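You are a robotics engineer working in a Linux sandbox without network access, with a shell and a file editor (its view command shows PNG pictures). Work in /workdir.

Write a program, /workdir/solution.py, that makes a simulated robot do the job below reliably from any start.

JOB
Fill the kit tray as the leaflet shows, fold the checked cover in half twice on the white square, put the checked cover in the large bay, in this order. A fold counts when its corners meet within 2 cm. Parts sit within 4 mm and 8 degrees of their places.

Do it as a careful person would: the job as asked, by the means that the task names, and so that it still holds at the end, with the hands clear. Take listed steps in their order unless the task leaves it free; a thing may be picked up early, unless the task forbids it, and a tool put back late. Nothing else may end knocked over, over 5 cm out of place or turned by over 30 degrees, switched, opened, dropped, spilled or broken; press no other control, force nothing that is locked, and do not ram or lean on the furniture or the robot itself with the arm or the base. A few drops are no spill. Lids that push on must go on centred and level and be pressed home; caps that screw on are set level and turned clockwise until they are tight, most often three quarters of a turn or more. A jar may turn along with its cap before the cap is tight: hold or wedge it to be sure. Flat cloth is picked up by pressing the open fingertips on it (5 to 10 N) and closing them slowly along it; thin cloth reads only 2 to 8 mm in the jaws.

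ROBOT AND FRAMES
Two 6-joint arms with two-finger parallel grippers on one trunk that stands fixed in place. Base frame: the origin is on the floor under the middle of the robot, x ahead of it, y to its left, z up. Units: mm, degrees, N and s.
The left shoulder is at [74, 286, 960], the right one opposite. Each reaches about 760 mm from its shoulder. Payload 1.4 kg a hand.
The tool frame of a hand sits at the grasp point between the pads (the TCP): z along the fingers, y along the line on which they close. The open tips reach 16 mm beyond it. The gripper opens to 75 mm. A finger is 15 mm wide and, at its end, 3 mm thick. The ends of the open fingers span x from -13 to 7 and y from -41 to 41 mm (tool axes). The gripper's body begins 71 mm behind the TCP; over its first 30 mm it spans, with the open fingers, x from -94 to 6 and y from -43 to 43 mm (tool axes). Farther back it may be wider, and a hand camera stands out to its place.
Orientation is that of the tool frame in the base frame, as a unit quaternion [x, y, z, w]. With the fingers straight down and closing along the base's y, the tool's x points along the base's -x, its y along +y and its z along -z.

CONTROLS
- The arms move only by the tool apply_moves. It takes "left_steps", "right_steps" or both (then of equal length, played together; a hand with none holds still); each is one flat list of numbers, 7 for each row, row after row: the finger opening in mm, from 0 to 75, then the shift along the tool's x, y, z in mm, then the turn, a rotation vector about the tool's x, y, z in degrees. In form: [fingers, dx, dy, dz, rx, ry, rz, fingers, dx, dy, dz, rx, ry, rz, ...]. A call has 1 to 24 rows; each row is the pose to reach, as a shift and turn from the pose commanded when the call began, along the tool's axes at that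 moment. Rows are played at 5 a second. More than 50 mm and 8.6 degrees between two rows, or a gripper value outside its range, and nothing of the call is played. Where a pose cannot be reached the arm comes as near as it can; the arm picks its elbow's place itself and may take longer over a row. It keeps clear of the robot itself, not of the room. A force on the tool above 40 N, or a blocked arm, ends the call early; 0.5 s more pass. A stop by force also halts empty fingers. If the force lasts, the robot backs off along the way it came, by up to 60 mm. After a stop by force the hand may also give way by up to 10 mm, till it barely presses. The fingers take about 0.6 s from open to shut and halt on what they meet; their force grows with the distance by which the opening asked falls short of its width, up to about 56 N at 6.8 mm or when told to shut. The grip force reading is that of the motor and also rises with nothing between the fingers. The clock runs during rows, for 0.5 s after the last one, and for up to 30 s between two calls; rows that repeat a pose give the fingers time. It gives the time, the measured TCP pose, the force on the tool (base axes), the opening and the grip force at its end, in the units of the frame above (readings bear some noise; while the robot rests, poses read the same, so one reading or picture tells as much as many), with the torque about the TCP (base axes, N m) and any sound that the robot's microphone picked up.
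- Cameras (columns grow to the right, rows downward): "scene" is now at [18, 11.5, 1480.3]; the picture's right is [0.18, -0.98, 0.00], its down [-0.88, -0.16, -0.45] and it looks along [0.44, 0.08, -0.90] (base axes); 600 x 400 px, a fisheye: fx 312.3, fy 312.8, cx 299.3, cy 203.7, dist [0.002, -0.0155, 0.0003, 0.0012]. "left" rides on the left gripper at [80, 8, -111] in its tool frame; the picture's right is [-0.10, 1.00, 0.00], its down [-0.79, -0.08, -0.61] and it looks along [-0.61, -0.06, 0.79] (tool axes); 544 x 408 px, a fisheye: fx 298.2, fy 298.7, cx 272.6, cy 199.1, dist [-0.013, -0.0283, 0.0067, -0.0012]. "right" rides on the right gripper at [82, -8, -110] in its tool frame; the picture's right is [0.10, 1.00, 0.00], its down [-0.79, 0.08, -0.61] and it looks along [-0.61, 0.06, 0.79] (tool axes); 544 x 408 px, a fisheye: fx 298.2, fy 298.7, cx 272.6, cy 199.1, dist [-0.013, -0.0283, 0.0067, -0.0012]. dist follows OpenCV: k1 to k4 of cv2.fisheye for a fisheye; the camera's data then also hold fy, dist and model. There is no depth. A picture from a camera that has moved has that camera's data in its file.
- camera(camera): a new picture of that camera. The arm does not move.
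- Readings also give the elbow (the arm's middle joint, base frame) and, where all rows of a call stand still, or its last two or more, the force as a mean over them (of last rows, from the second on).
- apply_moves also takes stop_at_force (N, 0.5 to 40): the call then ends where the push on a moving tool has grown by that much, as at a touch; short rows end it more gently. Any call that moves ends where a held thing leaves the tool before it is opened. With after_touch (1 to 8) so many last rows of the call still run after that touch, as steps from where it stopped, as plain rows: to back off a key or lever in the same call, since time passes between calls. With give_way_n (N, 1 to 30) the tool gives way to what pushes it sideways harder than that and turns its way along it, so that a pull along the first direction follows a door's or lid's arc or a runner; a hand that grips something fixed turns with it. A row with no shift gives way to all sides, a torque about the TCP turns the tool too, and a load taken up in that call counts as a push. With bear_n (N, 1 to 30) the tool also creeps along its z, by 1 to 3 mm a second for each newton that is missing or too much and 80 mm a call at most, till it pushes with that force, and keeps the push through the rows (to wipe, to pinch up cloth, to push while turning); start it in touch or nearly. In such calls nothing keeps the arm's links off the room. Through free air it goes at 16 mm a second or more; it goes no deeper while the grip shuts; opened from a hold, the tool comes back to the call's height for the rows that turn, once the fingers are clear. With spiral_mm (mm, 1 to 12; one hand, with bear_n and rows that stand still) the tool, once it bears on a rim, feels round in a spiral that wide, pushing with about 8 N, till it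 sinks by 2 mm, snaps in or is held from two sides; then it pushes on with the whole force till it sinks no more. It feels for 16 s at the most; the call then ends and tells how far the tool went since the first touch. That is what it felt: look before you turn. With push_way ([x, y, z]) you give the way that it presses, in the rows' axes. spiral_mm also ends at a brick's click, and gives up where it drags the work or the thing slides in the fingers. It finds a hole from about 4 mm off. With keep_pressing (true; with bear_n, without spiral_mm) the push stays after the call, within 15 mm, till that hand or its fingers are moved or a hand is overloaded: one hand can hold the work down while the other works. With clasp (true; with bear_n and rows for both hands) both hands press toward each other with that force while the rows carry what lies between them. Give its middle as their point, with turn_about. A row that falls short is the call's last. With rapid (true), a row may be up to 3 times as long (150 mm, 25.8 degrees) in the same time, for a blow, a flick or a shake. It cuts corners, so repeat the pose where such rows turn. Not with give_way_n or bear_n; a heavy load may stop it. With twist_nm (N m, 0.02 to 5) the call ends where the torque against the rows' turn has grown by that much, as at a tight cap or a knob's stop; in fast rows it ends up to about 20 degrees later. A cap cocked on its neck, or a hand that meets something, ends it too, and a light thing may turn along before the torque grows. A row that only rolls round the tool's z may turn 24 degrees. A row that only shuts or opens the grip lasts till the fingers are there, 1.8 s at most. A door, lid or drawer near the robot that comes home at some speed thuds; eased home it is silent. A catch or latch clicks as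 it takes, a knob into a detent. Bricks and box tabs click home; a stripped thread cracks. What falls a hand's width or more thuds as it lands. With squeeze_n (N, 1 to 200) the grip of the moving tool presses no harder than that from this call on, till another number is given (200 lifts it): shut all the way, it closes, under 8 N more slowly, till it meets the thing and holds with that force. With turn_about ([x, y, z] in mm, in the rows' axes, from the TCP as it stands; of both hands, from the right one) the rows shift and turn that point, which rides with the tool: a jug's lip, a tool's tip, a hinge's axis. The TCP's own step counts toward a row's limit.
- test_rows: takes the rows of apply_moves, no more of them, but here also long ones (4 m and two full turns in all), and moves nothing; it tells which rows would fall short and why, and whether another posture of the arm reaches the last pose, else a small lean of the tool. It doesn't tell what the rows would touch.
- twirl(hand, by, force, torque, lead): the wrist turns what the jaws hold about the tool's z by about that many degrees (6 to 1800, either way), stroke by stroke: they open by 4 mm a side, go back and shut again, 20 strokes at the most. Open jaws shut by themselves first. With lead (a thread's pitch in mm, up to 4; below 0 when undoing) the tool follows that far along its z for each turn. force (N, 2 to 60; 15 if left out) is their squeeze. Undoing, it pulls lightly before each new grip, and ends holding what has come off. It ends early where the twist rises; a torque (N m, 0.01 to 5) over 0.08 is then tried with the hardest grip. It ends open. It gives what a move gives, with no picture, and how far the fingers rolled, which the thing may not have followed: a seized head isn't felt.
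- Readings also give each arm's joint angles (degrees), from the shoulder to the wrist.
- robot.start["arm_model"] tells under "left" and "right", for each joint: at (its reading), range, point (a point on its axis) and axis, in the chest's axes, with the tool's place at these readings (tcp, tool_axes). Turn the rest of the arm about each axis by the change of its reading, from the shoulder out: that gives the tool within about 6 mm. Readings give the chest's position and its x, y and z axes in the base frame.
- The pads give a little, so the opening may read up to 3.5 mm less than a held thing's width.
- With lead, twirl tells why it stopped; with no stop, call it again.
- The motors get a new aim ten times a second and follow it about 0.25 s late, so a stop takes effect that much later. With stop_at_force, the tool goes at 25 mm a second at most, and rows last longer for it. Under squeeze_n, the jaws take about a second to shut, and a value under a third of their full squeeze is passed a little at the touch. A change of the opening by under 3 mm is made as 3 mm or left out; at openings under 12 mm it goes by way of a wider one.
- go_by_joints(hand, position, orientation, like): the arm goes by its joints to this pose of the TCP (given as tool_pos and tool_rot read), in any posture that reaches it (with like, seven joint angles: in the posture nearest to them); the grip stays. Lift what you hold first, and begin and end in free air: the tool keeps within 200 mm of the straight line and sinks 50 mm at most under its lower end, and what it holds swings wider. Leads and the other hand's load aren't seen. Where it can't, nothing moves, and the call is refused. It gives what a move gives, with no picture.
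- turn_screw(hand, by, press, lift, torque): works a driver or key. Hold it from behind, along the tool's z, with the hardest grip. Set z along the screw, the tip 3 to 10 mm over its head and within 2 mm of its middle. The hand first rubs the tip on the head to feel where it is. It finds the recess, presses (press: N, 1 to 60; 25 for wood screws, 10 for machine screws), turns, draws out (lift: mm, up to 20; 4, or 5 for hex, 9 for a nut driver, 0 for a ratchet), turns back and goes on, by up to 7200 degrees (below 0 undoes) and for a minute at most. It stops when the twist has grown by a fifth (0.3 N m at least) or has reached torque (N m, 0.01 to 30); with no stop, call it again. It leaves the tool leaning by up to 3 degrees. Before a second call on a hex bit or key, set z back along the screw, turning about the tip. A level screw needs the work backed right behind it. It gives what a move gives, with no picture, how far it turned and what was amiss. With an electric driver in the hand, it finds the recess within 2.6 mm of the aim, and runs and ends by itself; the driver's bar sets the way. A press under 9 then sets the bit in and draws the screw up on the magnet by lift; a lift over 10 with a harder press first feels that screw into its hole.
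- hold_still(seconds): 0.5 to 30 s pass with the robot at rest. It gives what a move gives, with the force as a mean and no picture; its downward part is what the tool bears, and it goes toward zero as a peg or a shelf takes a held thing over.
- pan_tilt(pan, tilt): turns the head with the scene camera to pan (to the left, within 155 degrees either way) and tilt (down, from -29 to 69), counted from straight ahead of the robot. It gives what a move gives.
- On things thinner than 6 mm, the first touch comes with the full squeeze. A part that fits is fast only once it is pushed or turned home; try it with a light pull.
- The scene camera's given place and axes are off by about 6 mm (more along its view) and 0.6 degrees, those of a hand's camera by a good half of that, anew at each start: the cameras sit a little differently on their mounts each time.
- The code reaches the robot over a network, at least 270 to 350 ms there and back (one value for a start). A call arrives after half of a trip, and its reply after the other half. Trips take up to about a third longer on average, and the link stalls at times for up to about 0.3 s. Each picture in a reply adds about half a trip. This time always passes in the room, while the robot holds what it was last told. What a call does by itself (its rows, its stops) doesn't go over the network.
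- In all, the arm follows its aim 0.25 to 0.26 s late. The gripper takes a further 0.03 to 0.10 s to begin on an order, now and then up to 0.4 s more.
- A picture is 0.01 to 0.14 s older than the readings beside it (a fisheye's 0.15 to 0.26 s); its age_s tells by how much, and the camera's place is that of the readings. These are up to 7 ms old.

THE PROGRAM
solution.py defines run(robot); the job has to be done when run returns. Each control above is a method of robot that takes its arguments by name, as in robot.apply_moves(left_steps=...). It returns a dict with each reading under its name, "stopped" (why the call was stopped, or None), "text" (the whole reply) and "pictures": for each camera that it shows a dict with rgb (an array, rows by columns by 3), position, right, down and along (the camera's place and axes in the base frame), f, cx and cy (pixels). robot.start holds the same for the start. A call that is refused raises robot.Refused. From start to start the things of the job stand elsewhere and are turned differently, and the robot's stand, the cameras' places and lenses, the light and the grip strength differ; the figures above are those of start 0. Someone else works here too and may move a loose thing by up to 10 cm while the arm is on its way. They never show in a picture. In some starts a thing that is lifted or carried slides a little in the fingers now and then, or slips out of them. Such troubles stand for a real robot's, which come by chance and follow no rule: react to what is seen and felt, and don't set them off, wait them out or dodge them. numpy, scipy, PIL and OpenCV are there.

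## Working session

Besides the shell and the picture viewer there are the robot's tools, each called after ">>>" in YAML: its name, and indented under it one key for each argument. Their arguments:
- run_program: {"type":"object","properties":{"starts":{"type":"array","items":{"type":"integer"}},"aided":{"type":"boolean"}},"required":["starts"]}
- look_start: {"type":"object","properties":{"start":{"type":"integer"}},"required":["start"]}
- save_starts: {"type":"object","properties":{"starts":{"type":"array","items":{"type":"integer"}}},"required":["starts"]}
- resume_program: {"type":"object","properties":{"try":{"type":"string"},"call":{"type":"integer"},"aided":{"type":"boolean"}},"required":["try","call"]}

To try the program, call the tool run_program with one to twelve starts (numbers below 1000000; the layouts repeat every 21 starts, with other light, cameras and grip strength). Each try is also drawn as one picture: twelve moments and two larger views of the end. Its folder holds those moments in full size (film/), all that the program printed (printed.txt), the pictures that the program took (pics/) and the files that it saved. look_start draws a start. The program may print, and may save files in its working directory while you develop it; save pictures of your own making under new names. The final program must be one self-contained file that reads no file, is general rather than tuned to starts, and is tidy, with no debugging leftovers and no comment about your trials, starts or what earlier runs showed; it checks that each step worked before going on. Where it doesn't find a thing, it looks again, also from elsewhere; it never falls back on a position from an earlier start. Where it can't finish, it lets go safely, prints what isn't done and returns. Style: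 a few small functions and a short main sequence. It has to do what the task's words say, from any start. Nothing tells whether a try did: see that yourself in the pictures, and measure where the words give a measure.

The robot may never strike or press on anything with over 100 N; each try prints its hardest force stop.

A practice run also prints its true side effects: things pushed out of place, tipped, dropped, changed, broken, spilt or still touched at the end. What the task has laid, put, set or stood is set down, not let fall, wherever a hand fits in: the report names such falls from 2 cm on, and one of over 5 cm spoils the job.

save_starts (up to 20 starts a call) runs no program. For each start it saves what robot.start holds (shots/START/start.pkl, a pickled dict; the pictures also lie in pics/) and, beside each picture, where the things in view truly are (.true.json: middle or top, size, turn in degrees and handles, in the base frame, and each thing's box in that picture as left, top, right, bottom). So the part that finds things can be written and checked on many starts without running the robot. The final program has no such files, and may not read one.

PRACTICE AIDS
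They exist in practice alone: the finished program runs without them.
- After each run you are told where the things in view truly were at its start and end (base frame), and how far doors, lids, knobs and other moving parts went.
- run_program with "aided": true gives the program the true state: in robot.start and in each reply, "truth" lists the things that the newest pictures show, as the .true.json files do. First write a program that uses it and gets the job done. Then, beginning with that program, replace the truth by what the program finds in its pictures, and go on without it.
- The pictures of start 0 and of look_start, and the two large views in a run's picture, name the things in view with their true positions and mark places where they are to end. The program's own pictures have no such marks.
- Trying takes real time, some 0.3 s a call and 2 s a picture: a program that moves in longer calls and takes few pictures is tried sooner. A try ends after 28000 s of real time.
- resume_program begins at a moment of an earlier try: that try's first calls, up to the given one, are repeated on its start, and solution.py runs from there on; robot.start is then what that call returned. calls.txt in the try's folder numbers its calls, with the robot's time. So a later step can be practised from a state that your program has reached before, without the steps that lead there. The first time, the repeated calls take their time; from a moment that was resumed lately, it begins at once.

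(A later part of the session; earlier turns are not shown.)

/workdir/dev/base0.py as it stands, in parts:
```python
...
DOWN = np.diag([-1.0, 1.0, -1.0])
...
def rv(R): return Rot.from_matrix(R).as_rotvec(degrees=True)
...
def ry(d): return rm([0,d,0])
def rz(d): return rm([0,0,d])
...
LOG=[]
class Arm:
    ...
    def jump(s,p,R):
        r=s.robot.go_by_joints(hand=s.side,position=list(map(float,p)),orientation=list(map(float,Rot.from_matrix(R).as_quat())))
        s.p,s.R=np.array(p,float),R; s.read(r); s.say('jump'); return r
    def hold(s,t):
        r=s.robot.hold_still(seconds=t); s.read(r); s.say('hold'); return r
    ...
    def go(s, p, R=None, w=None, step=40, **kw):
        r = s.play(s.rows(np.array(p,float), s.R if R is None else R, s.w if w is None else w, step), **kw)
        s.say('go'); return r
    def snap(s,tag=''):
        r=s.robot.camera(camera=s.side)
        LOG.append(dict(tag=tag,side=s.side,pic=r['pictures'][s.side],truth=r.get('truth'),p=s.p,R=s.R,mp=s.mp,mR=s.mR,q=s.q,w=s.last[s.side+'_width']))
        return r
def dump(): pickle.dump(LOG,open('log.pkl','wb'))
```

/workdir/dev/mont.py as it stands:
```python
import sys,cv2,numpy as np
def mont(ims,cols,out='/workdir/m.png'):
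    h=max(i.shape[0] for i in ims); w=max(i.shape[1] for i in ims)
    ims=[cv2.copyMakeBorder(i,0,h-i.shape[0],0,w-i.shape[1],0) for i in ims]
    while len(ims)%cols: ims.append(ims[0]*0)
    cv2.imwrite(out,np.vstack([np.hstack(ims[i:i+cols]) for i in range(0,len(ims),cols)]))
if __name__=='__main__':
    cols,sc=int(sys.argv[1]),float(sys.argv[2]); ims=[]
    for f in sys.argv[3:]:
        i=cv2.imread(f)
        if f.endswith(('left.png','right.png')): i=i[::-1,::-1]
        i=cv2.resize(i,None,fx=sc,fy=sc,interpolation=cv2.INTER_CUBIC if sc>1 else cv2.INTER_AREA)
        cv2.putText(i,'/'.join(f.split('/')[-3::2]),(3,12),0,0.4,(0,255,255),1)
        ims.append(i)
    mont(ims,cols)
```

View /workdir/m.png

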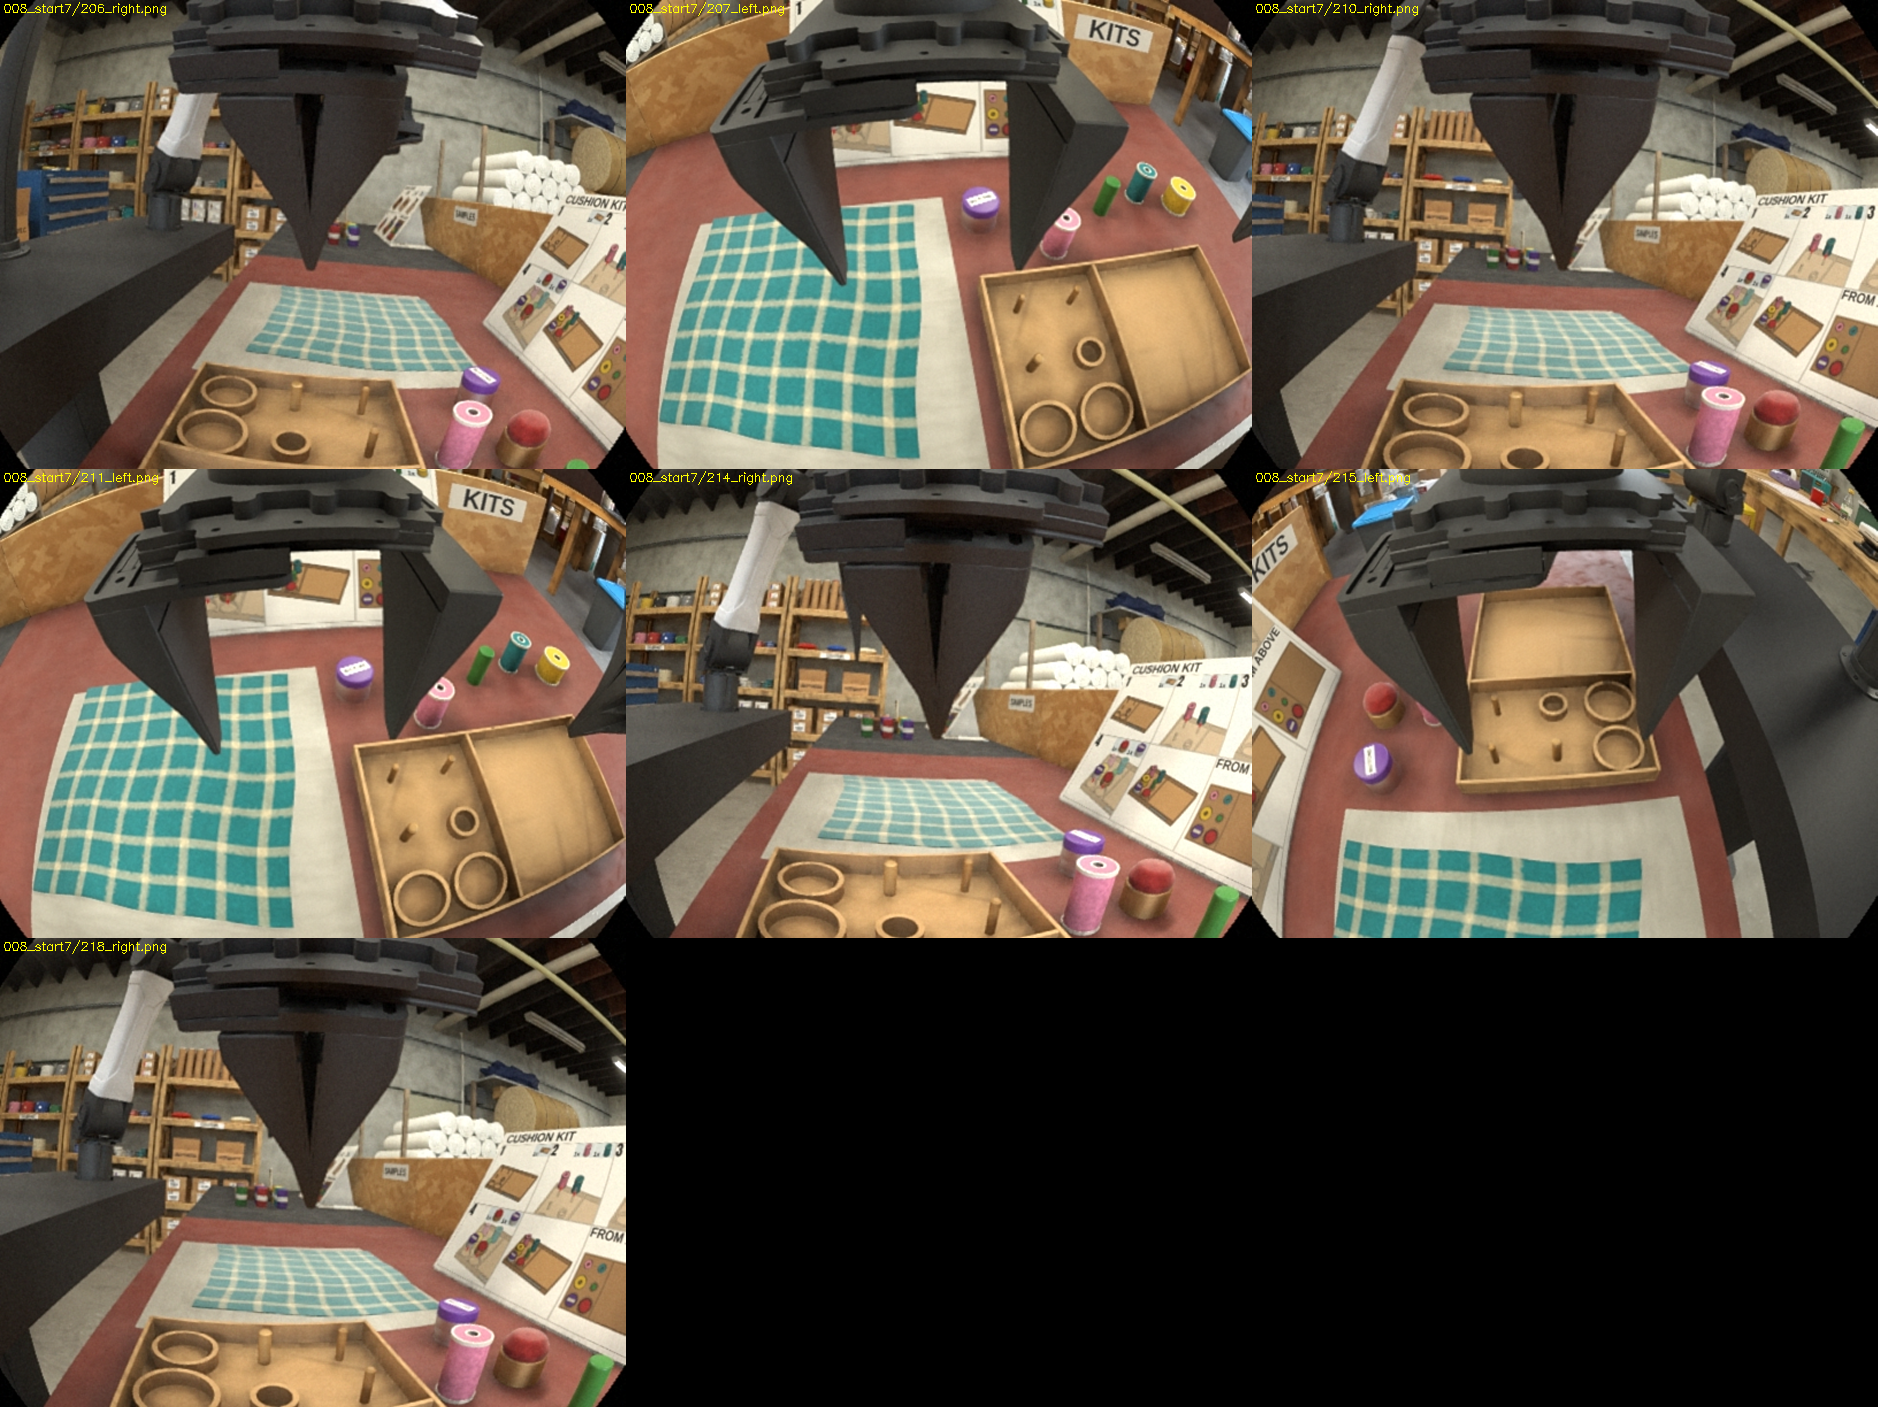

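View /workdir/runs/008_start7/film.png

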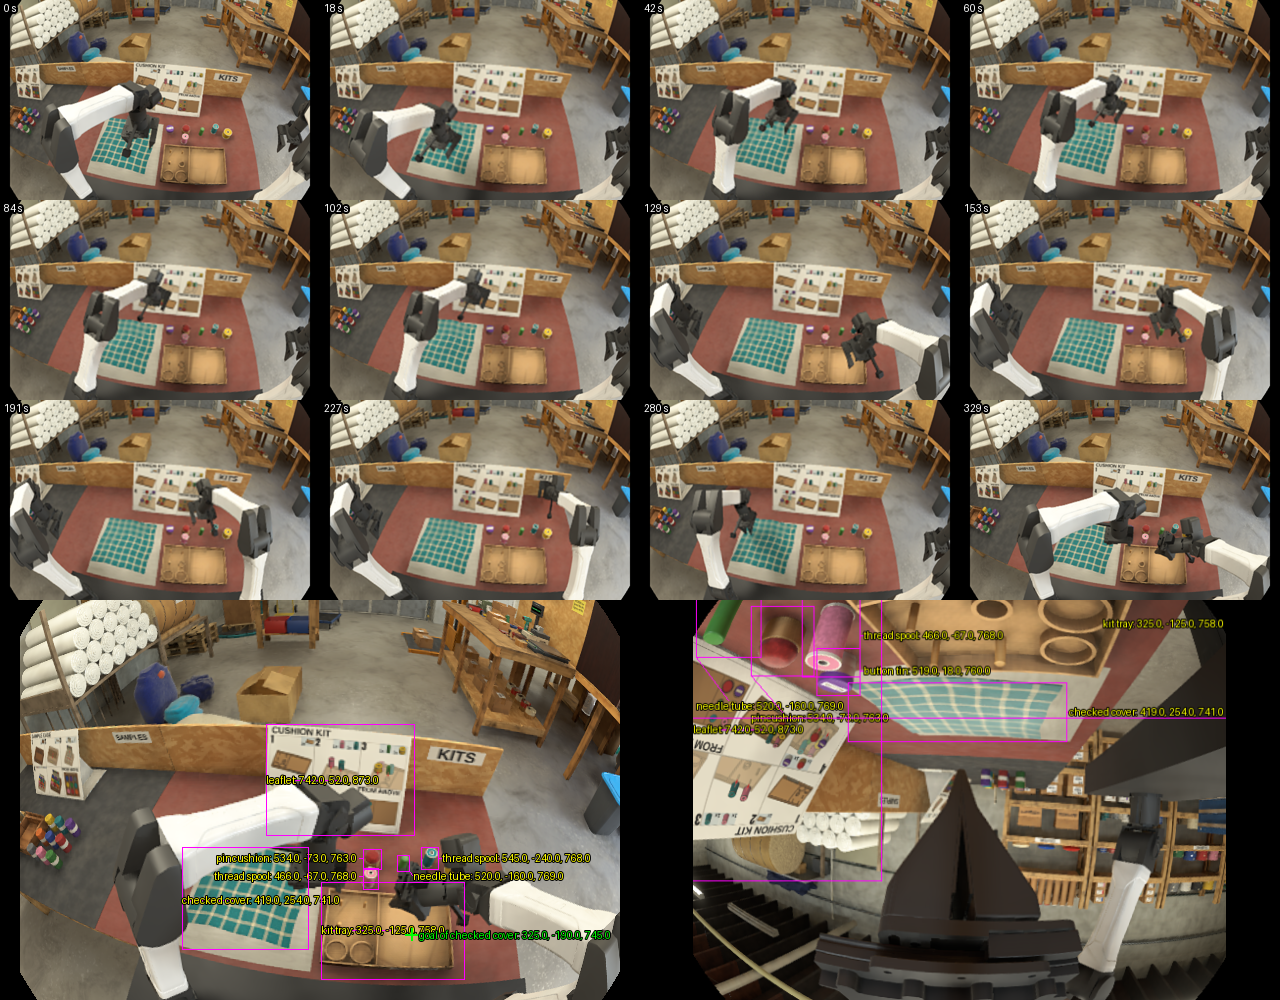

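```bash
cd /workdir; cat dev/base0.py > solution.py; cat >> solution.py <<'E'
def test(A,p,R):
    flat=[75.,*map(float,A.R.T@(np.array(p)-A.p)),*map(float,rv(A.R.T@R))]
    return A.robot.test_rows(**{A.side+'_steps':flat})
def run(robot):
    L, R = Arm(robot,'left'), Arm(robot,'right')
    L.jump([350,200,900], DOWN); R.jump([250,-520,1000], DOWN)
    print(test(L,[300,200,800],DOWN)); print(test(L,[200,200,800],DOWN)); print(test(L,[700,200,800],DOWN))
    for yaw in (0,-90):
      for y in (100,340):
        for z in (690,720,756,800,850,900):
            lo,hi=100,350
            for _ in range(6):
                m=(lo+hi)/2; r=test(L,[m,y,z],rz(yaw)@DOWN)
                if 'short' in r['text'] and 'no row' not in r['text'].lower() : lo=m; why=r['text']
                else: hi=m
            print(yaw,y,z,hi,why[:200].replace('\n',' '))
    L.go([330,100,860],DOWN,w=0)
    R.go([330,-60,1000],rz(90)@ry(-35)@DOWN,w=75); R.hold(1); R.snap()
    L.go(L.p,w=75); L.hold(1); R.snap()
    L.go([330,100,860],rz(-90)@DOWN,w=75); L.hold(1); R.snap()
    L.go(L.p,w=0); L.hold(1); R.snap()
    R.go([250,-520,1000], DOWN)
    robot.pan_tilt(pan=10,tilt=55)
    L.go([420,100,1150],rz(-20)@ry(-90)@rz(90)@DOWN,w=75); L.hold(1); LOG.append(dict(pic=robot.camera(camera='scene')['pictures']['scene'],mp=L.mp,mR=L.mR))
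    L.go([420,100,1150],rz(-20)@ry(-90)@DOWN,w=75); L.hold(1); LOG.append(dict(pic=robot.camera(camera='scene')['pictures']['scene'],mp=L.mp,mR=L.mR))
    dump()
E
```

```text
(no output)
```

>>> run_program:
  starts: [4]
  aided: true

```text
start 4: the program ran to its end; ended at 95 s after 170 calls; force stops 0; side effects: none; picture: runs/009_start4/film.png
truly, at the start (base frame, mm): thread spool middle [523.0, -292.0, 768.0], turned -153.0 degrees; thread spool middle [686.0, 64.0, 768.0], turned -165.0 degrees; braid reel middle [451.0, -308.0, 760.0], turned -159.0 degrees; needle tube middle [566.0, 32.0, 769.0], turned 108.0 degrees; button tin middle [634.0, -149.0, 760.0], turned -76.0 degrees; pincushion middle [674.0, -22.0, 763.0], turned -1.0 degrees; checked cover middle [513.0, 308.0, 741.0], its own corners [[335.0, 440.0, 741.0], [380.0, 141.0, 742.0], [681.0, 181.0, 741.0], [636.0, 480.0, 741.0]], 100% lying open; white square top [485.0, 290.0, 740.0], turned -90.0 degrees; large bay top [425.0, -140.0, 745.0], turned -90.0 degrees; kit tray middle [425.0, -75.0, 758.0], turned -90.0 degrees
truly, at the end (base frame, mm): thread spool middle [523.0, -292.0, 768.0], turned -153.0 degrees; thread spool middle [686.0, 64.0, 768.0], turned -165.0 degrees; braid reel middle [451.0, -308.0, 760.0], turned -159.0 degrees; needle tube middle [566.0, 32.0, 769.0], turned 108.0 degrees; button tin middle [634.0, -149.0, 760.0], turned -76.0 degrees; pincushion middle [674.0, -22.0, 763.0], turned -1.0 degrees; checked cover middle [513.0, 308.0, 741.0], its own corners [[335.0, 440.0, 741.0], [380.0, 141.0, 742.0], [681.0, 181.0, 741.0], [636.0, 480.0, 741.0]], 100% lying open; white square top [485.0, 290.0, 740.0], turned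 -90.0 degrees; large bay top [425.0, -140.0, 745.0], turned -90.0 degrees; kit tray middle [425.0, -75.0, 758.0], turned -90.0 degrees
es with the tool turned by [0.0, 
-90 340 800 228.90625 left hand would fall short: row 1 (row 1: the arm would meet the robot's body; short by 4.0 mm and 2.0 degrees; no clear posture reaches the last pose from here; it does with the tool turned by [0.0, 
-90 340 850 209.375 left hand would fall short: row 1 (row 1: the arm would meet the robot's body; short by 5.0 mm and 2.0 degrees; no clear posture reaches the last pose from here)
-90 340 900 193.75 left hand would fall short: row 1 (row 1: the arm would meet the robot's body; short by 3.0 mm and 1.0 degrees; no clear posture reaches the last pose from here; it does with the tool turned by [0.0, 
l go t 57.4 [330. 100. 860.] err [-5.9  7.9  2. ] [ 0.7  0.9 -1.6] F [-1.7, 0.8, -0.3] dq [ 0.3 -0.9  1.   1.   0.2 -1.9] w 0.0 
r go t 60.6 [ 330.  -60. 1000.] err [ -7.1 -10.3  -4. ] [-1.8  1.4 -1.8] F [-1.0, -0.2, -1.5] dq [-0.3 -1.2  1.6  1.1 -1.3 -1.4] w 75.0 
r hold t 62.5 [ 330.  -60. 1000.] err [-4.5 -7.4 -1.7] [-1.2  0.5 -0.9] F [-1.8, -1.9, -1.3] dq [-0.2 -1.   1.1  0.7 -0.9 -0.5] w 75.0 
l go t 64.7 [330. 100. 860.] err [-4.8  5.8  1.9] [ 0.6  0.6 -0.7] F [-0.7, 1.2, 0.5] dq [ 0.2 -0.8  0.9  0.7  0.2 -0.9] w 75.0 
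l hold t 66.6 [330. 100. 860.] err [-4.6  5.6  1.9] [ 0.5  0.6 -0.7] F [-1.4, 1.6, -0.5] dq [ 0.2 -0.8  0.8  0.7  0.2 -0.9] w 75.0 
l go t 70.4 [330. 100. 860.] err [-1.8  4.4 -5.8] [1.3 1.1 2.8] F [2.3, -1.3, 0.4] dq [ 0.5  1.5 -0.6  0.8  0.2  2.2] w 75.0 
l hold t 72.2 [330. 100. 860.] err [ 0.3  3.6 -5. ] [1.1 0.9 1. ] F [1.3, -1.4, -0.2] dq [ 0.5  1.3 -0.6  0.5  0.1  0.5] w 75.0 
l go t 74.3 [330. 100. 860.] err [ 0.2  3.6 -5. ] [1.1 0.9 1. ] F [0.7, -1.5, -1.5] dq [ 0.4  1.3 -0.5  0.5  0.1  0.5] w 0.0 
l hold t 76.1 [330. 100. 860.] err [ 0.1  3.5 -5. ] [1.1 0.9 1. ] F [1.6, -0.3, 0.2] dq [ 0.4  1.3 -0.5  0.5  0.1  0.5] w 0.0 
r go t 80.0 [ 250. -520. 1000.] err [ 1.1  6.7 -1.7] [ 0.6 -1.1  1.4] F [-2.0, 1.3, -0.6] dq [ 0.5 -1.4  1.8 -0.8  1.2  0.8] w 75.0 
l go t 86.6 [ 420.  100. 1150.] err [ -0.7  -4.9 -10.8] [ 2.7  0.9 -2.3] F [1.7, -0.8, 0.3] dq [ 0.4  0.8 -0.3  1.3 -2.7 -2.1] w 74.5 
l hold t 88.5 [ 420.  100. 1150.] err [ 2.5 -0.1 -8.3] [ 1.3  1.3 -0.3] F [0.8, -0.1, -0.5] dq [ 0.4  0.6 -0.2  1.3 -0.7 -0.7] w 74.5 
l go t 92.4 [ 420.  100. 1150.] err [-1.1  0.  -6.6] [-1.6  0.6 -0.3] F [-0.5, 0.4, -0.9] dq [ 0.4 -0.2  1.7 -1.3 -0.7  1.7] w 74.5 
l hold t 94.2 [ 420.  100. 1150.] err [-0.4  1.3 -5. ] [-0.6  0.2 -0. ] F [0.0, 0.7, -0.5] dq [ 0.4 -0.2  1.4 -1.1 -0.4  0.7] w 74.5
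```

```bash
cd /workdir; cut -c1-600 runs/009_start4/printed.txt;  python3 dev/mont.py 3 1.1 $(ls runs/009_start4/pics/*.png | tail -n +4)
```

```text
l jump t 1.2 [350. 200. 900.] err [-3.1  0.7  5.5] [0.7 0.7 2.7] F [0.6, -0.3, 1.0] dq [ 0.1 -0.3 -0.8  2.   0.5  2.7] w 75.0 
r jump t 3.0 [ 250. -520. 1000.] err [ 6.3 -3.5 -2.3] [-0.5 -0.5 -2.4] F [1.7, -1.8, 1.0] dq [ 0.1  1.2 -1.1 -0.8 -0.  -2.4] w 75.0 
{'stopped': None, 'text': 'every row is in reach', 'every row is in reach': '', 'truth': [{'name': 'thread spool', 'centre': [523.0, -292.0, 768.0], 'size': [34.0, 34.0, 56.0], 'yaw': -153.0, 'tilt': 0, 'foot_top_z': [740.0, 796.0]}, {'name': 'thread spool', 'centre': [686.0, 64.0, 768.0], 'size': [34.0, 34.0, 56.0], 'yaw': -165.0, 'tilt': 0, 'foot_top_z': [740.0, 796.0]}, {'name': 'braid reel', 'centre': [451.0, -308.0, 760.0], 'size': [50.0, 50.0, 40.0], 'yaw': -159.0, 'tilt': 0, 'foot_top_z': [740.0, 780.0]}, {'name': 'needle tube', 'centre': [566.0, 32.0, 769.0], 'size': [23.0, 23.0, 58.0]
{'stopped': None, 'text': 'every row is in reach', 'every row is in reach': '', 'truth': [{'name': 'thread spool', 'centre': [523.0, -292.0, 768.0], 'size': [34.0, 34.0, 56.0], 'yaw': -153.0, 'tilt': 0, 'foot_top_z': [740.0, 796.0]}, {'name': 'thread spool', 'centre': [686.0, 64.0, 768.0], 'size': [34.0, 34.0, 56.0], 'yaw': -165.0, 'tilt': 0, 'foot_top_z': [740.0, 796.0]}, {'name': 'braid reel', 'centre': [451.0, -308.0, 760.0], 'size': [50.0, 50.0, 40.0], 'yaw': -159.0, 'tilt': 0, 'foot_top_z': [740.0, 780.0]}, {'name': 'needle tube', 'centre': [566.0, 32.0, 769.0], 'size': [23.0, 23.0, 58.0]
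{'stopped': None, 'text': 'left hand would fall short: row 1 (row 1: joint 4 at its end (1 is at the shoulder); short by 179.0 mm and 0.0 degrees; no clear posture reaches the last pose from here)', 'left hand would fall short': 'row 1 (row 1: joint 4 at its end (1 is at the shoulder); short by 179.0 mm and 0.0 degrees; no clear posture reaches the last pose from here)', 'truth': [{'name': 'thread spool', 'centre': [523.0, -292.0, 768.0], 'size': [34.0, 34.0, 56.0], 'yaw': -153.0, 'tilt': 0, 'foot_top_z': [740.0, 796.0]}, {'name': 'thread spool', 'centre': [686.0, 64.0, 768.0], 'size': [34.0, 
0 100 690 267.96875 left hand would fall short: row 1 (row 1: the arm would meet the robot's body; short by 9.0 mm and 0.0 degrees; no clear posture reaches the last pose from here; it does with the tool turned by [-11.0
0 100 720 267.96875 left hand would fall short: row 1 (row 1: the arm would meet the robot's body; short by 9.0 mm and 0.0 degrees; no clear posture reaches the last pose from here; it does with the tool turned by [-11.0
0 100 756 170.3125 left hand would fall short: row 1 (row 1: the arm would meet the robot's body; short by 8.0 mm and 0.0 degrees; no clear posture reaches the last pose from here; it does with the tool turned by [-11.0
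0 100 800 170.3125 left hand would fall short: row 1 (row 1: the arm would meet the robot's body; short by 7.0 mm and 0.0 degrees; no clear posture reaches the last pose from here)
0 100 850 170.3125 left hand would fall short: row 1 (row 1: the arm would meet the robot's body; short by 7.0 mm and 0.0 degrees; no clear posture reaches the last pose from here)
0 100 900 103.90625 left hand would fall short: row 1 (row 1: the arm would meet the robot's body; short by 7.0 mm and 0.0 degrees; no clear posture reaches the last pose from here)
0 340 690 267.96875 left hand would fall short: row 1 (row 1: the arm would meet the robot's body; short by 10.0 mm and 0.0 degrees; no clear posture reaches the last pose from here; it does with the tool turned by [-11.
0 340 720 267.96875 left hand would fall short: row 1 (row 1: the arm would meet the robot's body; short by 9.0 mm and 0.0 degrees; no clear posture reaches the last pose from here; it does with the tool turned by [-11.0
0 340 756 205.46875 left hand would fall short: row 1 (row 1: the arm would meet the robot's body; short by 6.0 mm and 0.0 degrees; no clear posture reaches the last pose from here; it does with the tool turned by [-11.0
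0 340 800 201.5625 left hand would fall short: row 1 (row 1: the arm would meet the robot's body; short by 41.0 mm and 0.0 degrees; another posture of the arm reaches the last pose)
0 340 850 213.28125 left hand would fall short: row 1 (row 1: the arm would meet the robot's body; short by 12.0 mm and 0.0 degrees; another posture of the arm reaches the last pose)
0 340 900 197.65625 left hand would fall short: row 1 (row 1: the arm would meet the robot's body; short by 12.0 mm and 0.0 degrees; another posture of the arm reaches the last pose)
-90 100 690 193.75 left hand would fall short: row 1 (row 1: the arm would meet the robot's body; short by 62.0 mm and 19.0 degrees; no clear posture reaches the last pose from here; it does with the tool turned by [0.0
-90 100 720 221.09375 left hand would fall short: row 1 (row 1: the arm would meet the robot's body; short by 18.0 mm and 6.0 degrees; another posture of the arm reaches the last pose)
-90 100 756 228.90625 left hand would fall short: row 1 (row 1: the arm would meet the robot's body; short by 4.0 mm and 2.0 degrees; no clear posture reaches the last pose from here; it does with the tool turned by [0.0, 
-90 100 800 228.90625 left hand would fall short: row 1 (row 1: the arm would meet the robot's body; short by 4.0 mm and 2.0 degrees; no clear posture reaches the last pose from here; it does with the tool turned by [0.0, 
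-90 100 850 209.375 left hand would fall short: row 1 (row 1: the arm would meet the robot's body; short by 4.0 mm and 2.0 degrees; no clear posture reaches the last pose from here)
-90 100 900 103.90625 left hand would fall short: row 1 (row 1: the arm would meet the robot's body; short by 4.0 mm and 2.0 degrees; no clear posture reaches the last pose from here)
-90 340 690 193.75 left hand would fall short: row 1 (row 1: the arm would meet the robot's body; short by 67.0 mm and 20.0 degrees; no clear posture reaches the last pose from here; it does with the tool turned by [0.0
-90 340 720 221.09375 left hand would fall short: row 1 (row 1: the arm would meet the robot's body; short by 19.0 mm and 6.0 degrees; another posture of the arm reaches the last pose)
-90 340 756 228.90625 left hand would fall short: row 1 (row 1: the arm would meet the robot's body; short by 5.0 mm and 2.0 degrees; no clear posture reaches the last pose from here; it does with the tool turned by [0.0, 
-90 340 800 228.90625 left hand would fall short: row 1 (row 1: the arm would meet the robot's body; short by 4.0 mm and 2.0 degrees; no clear posture reaches the last pose from here; it does with the tool turned by [0.0, 
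-90 340 850 209.375 left hand would fall short: row 1 (row 1: the arm would meet the robot's body; short by 5.0 mm and 2.0 degrees; no clear posture reaches the last pose from here)
-90 340 900 193.75 left hand would fall short: row 1 (row 1: the arm would meet the robot's body; short by 3.0 mm and 1.0 degrees; no clear posture reaches the last pose from here; it does with the tool turned by [0.0, 
l go t 57.4 [330. 100. 860.] err [-5.9  7.9  2. ] [ 0.7  0.9 -1.6] F [-1.7, 0.8, -0.3] dq [ 0.3 -0.9  1.   1.   0.2 -1.9] w 0.0 
r go t 60.6 [ 330.  -60. 1000.] err [ -7.1 -10.3  -4. ] [-1.8  1.4 -1.8] F [-1.0, -0.2, -1.5] dq [-0.3 -1.2  1.6  1.1 -1.3 -1.4] w 75.0 
r hold t 62.5 [ 330.  -60. 1000.] err [-4.5 -7.4 -1.7] [-1.2  0.5 -0.9] F [-1.8, -1.9, -1.3] dq [-0.2 -1.   1.1  0.7 -0.9 -0.5] w 75.0 
l go t 64.7 [330. 100. 860.] err [-4.8  5.8  1.9] [ 0.6  0.6 -0.7] F [-0.7, 1.2, 0.5] dq [ 0.2 -0.8  0.9  0.7  0.2 -0.9] w 75.0 
l hold t 66.6 [330. 100. 860.] err [-4.6  5.6  1.9] [ 0.5  0.6 -0.7] F [-1.4, 1.6, -0.5] dq [ 0.2 -0.8  0.8  0.7  0.2 -0.9] w 75.0 
l go t 70.4 [330. 100. 860.] err [-1.8  4.4 -5.8] [1.3 1.1 2.8] F [2.3, -1.3, 0.4] dq [ 0.5  1.5 -0.6  0.8  0.2  2.2] w 75.0 
l hold t 72.2 [330. 100. 860.] err [ 0.3  3.6 -5. ] [1.1 0.9 1. ] F [1.3, -1.4, -0.2] dq [ 0.5  1.3 -0.6  0.5  0.1  0.5] w 75.0 
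l go t 74.3 [330. 100. 860.] err [ 0.2  3.6 -5. ] [1.1 0.9 1. ] F [0.7, -1.5, -1.5] dq [ 0.4  1.3 -0.5  0.5  0.1  0.5] w 0.0 
l hold t 76.1 [330. 100. 860.] err [ 0.1  3.5 -5. ] [1.1 0.9 1. ] F [1.6, -0.3, 0.2] dq [ 0.4  1.3 -0.5  0.5  0.1  0.5] w 0.0 
r go t 80.0 [ 250. -520. 1000.] err [ 1.1  6.7 -1.7] [ 0.6 -1.1  1.4] F [-2.0, 1.3, -0.6] dq [ 0.5 -1.4  1.8 -0.8  1.2  0.8] w 75.0 
l go t 86.6 [ 420.  100. 1150.] err [ -0.7  -4.9 -10.8] [ 2.7  0.9 -2.3] F [1.7, -0.8, 0.3] dq [ 0.4  0.8 -0.3  1.3 -2.7 -2.1] w 74.5 
l hold t 88.5 [ 420.  100. 1150.] err [ 2.5 -0.1 -8.3] [ 1.3  1.3 -0.3] F [0.8, -0.1, -0.5] dq [ 0.4  0.6 -0.2  1.3 -0.7 -0.7] w 74.5 
l go t 92.4 [ 420.  100. 1150.] err [-1.1  0.  -6.6] [-1.6  0.6 -0.3] F [-0.5, 0.4, -0.9] dq [ 0.4 -0.2  1.7 -1.3 -0.7  1.7] w 74.5 
l hold t 94.2 [ 420.  100. 1150.] err [-0.4  1.3 -5. ] [-0.6  0.2 -0. ] F [0.0, 0.7, -0.5] dq [ 0.4 -0.2  1.4 -1.1 -0.4  0.7] w 74.5 
```

```bash
cd /workdir && ls -la . dev runs && cat dev/base0.py && cat dev/cam0.py
```

```text
.:
total 5592
drwxr-xr-x  7 agent agent    4096 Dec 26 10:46 .
drwxr-xr-x 22 root  root     4096 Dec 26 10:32 ..
drwxr-xr-x  2 agent agent    4096 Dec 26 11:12 dev
-rw-r--r--  1 agent agent 2776431 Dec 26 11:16 m.png
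-rw-r--r--  1 agent agent 2907204 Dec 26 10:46 m2.png
drwxr-xr-x  2 agent agent    4096 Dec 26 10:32 pics
drwxr-xr-x 15 agent agent    4096 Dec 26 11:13 runs
drwxr-xr-x 22 agent agent    4096 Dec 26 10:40 shots
-rw-r--r--  1 agent agent    4773 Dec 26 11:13 solution.py
drwxr-xr-x  3 agent agent    4096 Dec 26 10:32 start0
-rw-r--r--  1 agent agent     649 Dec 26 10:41 tools_show.py

dev:
total 62736
drwxr-xr-x 2 agent agent     4096 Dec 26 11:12 .
drwxr-xr-x 7 agent agent     4096 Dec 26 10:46 ..
-rw-r--r-- 1 agent agent     3361 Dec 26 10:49 base0.py
-rw-r--r-- 1 agent agent     1343 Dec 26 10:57 cam0.py
-rw-r--r-- 1 agent agent     3365 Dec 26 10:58 fit0.py
-rw-r--r-- 1 agent agent      763 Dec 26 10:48 kin_probe.py
-rw-r--r-- 1 agent agent      765 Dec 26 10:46 mont.py
-rw-r--r-- 1 agent agent      866 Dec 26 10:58 t1.py
-rw-r--r-- 1 agent agent      686 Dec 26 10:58 t2.py
-rw-r--r-- 1 agent agent     2208 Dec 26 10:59 t3.py
-rw-r--r-- 1 agent agent     1048 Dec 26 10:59 t4.py
-rw-r--r-- 1 agent agent      866 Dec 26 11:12 t5.py
-rw-r--r-- 1 agent agent 32093320 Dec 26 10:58 trayviews.pkl
-rw-r--r-- 1 agent agent 32094575 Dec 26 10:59 trayviews2.pkl

runs:
total 60
drwxr-xr-x 15 agent agent 4096 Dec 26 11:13 .
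drwxr-xr-x  7 agent agent 4096 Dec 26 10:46 ..
drwxr-xr-x  3 agent agent 4096 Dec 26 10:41 002_start1
drwxr-xr-x  4 agent agent 4096 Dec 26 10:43 003_start2
drwxr-xr-x  4 agent agent 4096 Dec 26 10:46 004_start1
drwxr-xr-x  4 agent agent 4096 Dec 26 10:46 004_start24
drwxr-xr-x  4 agent agent 4096 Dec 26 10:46 004_start3
drwxr-xr-x  4 agent agent 4096 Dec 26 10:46 004_start47
drwxr-xr-x  4 agent agent 4096 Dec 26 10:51 005_start3
drwxr-xr-x  4 agent agent 4096 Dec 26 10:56 006_start3
drwxr-xr-x  4 agent agent 4096 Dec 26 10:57 006_start45
drwxr-xr-x  4 agent agent 4096 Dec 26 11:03 007_start1
drwxr-xr-x  4 agent agent 4096 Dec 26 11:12 008_start7
drwxr-xr-x  4 agent agent 4096 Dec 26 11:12 008_start9
drwxr-xr-x  4 agent agent 4096 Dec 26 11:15 009_start4
import numpy as np, cv2, pickle, time
from scipy.spatial.transform import Rotation as Rot
np.set_printoptions(precision=1,suppress=True,linewidth=200)
DOWN = np.diag([-1.0, 1.0, -1.0])
def rm(v): return Rot.from_rotvec(v, degrees=True).as_matrix()
def rv(R): return Rot.from_matrix(R).as_rotvec(degrees=True)
def rx(d): return rm([d,0,0])
def ry(d): return rm([0,d,0])
def rz(d): return rm([0,0,d])
BASE={'left':np.array([60.,300,960]),'right':np.array([60.,-300,960])}
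WRIST=np.array([44.,0,166.3])
def fk(side,q):
    R=rz(q[0]); p=BASE[side]+R@[20,0,0]
    R=R@ry(q[1]); p=p+R@[0,0,264]
    R=R@ry(q[2]-90); p=p+R@[245,0,60]
    R=R@ry(q[3]-90); p=p+R@[0,0,-74]
    R=R@rx(q[4])@rz(q[5])@DOWN
    return p+R@WRIST,R
def ik(side,p,R):
    w=p-R@WRIST-BASE[side]
    q0=np.degrees(np.arctan2(w[1],w[0]))
    pitch,q4,q5=Rot.from_matrix(rz(-q0)@R@DOWN).as_euler('YXZ',degrees=True)
    w=rz(-q0)@w-[20,0,0]-ry(pitch)@[0,0,-74]
    d=np.hypot(w[0],w[2]); L2=np.hypot(245,60)
    c=(d*d-264**2-L2**2)/(2*264*L2)
    if abs(c)>1: return None
    b=np.arccos(c)
    q1=np.degrees(np.arctan2(w[0],w[2])-np.arctan2(L2*np.sin(b),264+L2*np.cos(b)))
    q2=np.degrees(b+np.arctan2(60,245))
    return np.array([q0,q1,q2,pitch+180-q1-q2,q4,q5])
def joints(side,r):
    a=r[side+'_joint angles']; s=1 if side=='left' else -1
    return np.array([-s*a[0],a[1],a[3],a[4],s*(a[5]-90),s*a[6]])
LOG=[]
class Arm:
    def __init__(s, robot, side):
        s.robot, s.side = robot, side
        s.read(robot.start)
        s.p, s.R, s.w = s.mp.copy(), s.mR.copy(), 75.0
    def read(s, r):
        s.last = r
        s.mp = np.array(r[s.side+'_tool_pos'], float)
        s.mR = Rot.from_quat(r[s.side+'_tool_rot']).as_matrix()
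        s.q = joints(s.side,r)
    def say(s,tag):
        r=s.last; qc=ik(s.side,s.p,s.R)
        print(s.side[0],tag,'t',r['t'],s.p,'err',s.mp-s.p,rv(s.mR@s.R.T),'F',r[s.side+'_wrist_force'],'dq',None if qc is None else s.q-qc,'w',r[s.side+'_width'],r['stopped'] or '')
    def jump(s,p,R):
        r=s.robot.go_by_joints(hand=s.side,position=list(map(float,p)),orientation=list(map(float,Rot.from_matrix(R).as_quat())))
        s.p,s.R=np.array(p,float),R; s.read(r); s.say('jump'); return r
    def hold(s,t):
        r=s.robot.hold_still(seconds=t); s.read(r); s.say('hold'); return r
    def rows(s, p, R, w, step=40, turn=8):
        n = int(max(1, np.ceil(np.linalg.norm(p-s.p)/step), np.ceil(np.linalg.norm(rv(s.R.T@R))/turn)))
        v = rv(s.R.T@R)
        return [(s.p+(p-s.p)*k/n, s.R@rm(v*k/n), w) for k in range(1,n+1)]
    def play(s, poses, **kw):
        for i in range(0, len(poses), 24):
            ch = poses[i:i+24]; flat=[]
            for p,R,w in ch: flat += [float(w), *map(float,s.R.T@(p-s.p)), *map(float,rv(s.R.T@R))]
            r = s.robot.apply_moves(**{s.side+'_steps': flat}, **kw)
            s.p, s.R, s.w = ch[-1]; s.read(r)
        return r
    def go(s, p, R=None, w=None, step=40, **kw):
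        r = s.play(s.rows(np.array(p,float), s.R if R is None else R, s.w if w is None else w, step), **kw)
        s.say('go'); return r
    def snap(s,tag=''):
        r=s.robot.camera(camera=s.side)
        LOG.append(dict(tag=tag,side=s.side,pic=r['pictures'][s.side],truth=r.get('truth'),p=s.p,R=s.R,mp=s.mp,mR=s.mR,q=s.q,w=s.last[s.side+'_width']))
        return r
def dump(): pickle.dump(LOG,open('log.pkl','wb'))
import numpy as np, cv2
from scipy.spatial.transform import Rotation as Rot
class View:
    def __init__(s,pic):
        s.pic=pic; s.rgb=np.asarray(pic['rgb']); s.p=np.array(pic['position'],float)
        s.R=Rot.from_matrix(np.array([pic['right'],pic['down'],pic['along']],float).T).as_matrix()
        s.f=np.array([pic['f'],pic['fy']]); s.c=np.array([pic['cx'],pic['cy']]); s.k=np.array(pic['dist'])
    def pix(s,X):
        r=np.hypot(X[...,0],X[...,1])+1e-9; th=np.arctan2(r,X[...,2]); t2=th*th
        td=th*(1+t2*(s.k[0]+t2*(s.k[1]+t2*(s.k[2]+t2*s.k[3]))))
        return X[...,:2]*(td/r)[...,None]*s.f+s.c
    def project(s,P): return s.pix((np.asarray(P,float)-s.p)@s.R)
    def rays(s,uv):
        m=(np.asarray(uv,float)-s.c)/s.f; td=np.linalg.norm(m,axis=-1)+1e-9; th=td.copy()
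        for _ in range(8):
            t2=th*th; th=td/(1+t2*(s.k[0]+t2*(s.k[1]+t2*(s.k[2]+t2*s.k[3]))))
        return np.concatenate([m*(np.sin(th)/td)[...,None],np.cos(th)[...,None]],-1)
    def onplane(s,uv,z):
        d=s.rays(uv)@s.R.T
        return s.p+d*((z-s.p[2])/d[...,2])[...,None]
    def plan(s,x0,x1,y0,y1,z,res=1.0):
        X,Y=np.meshgrid(np.arange(x1,x0,-res),np.arange(y1,y0,-res),indexing='ij')
        uv=s.project(np.stack([X,Y,0*X+z],-1)).astype(np.float32)
        return cv2.remap(s.rgb,uv[...,0],uv[...,1],cv2.INTER_CUBIC)
```

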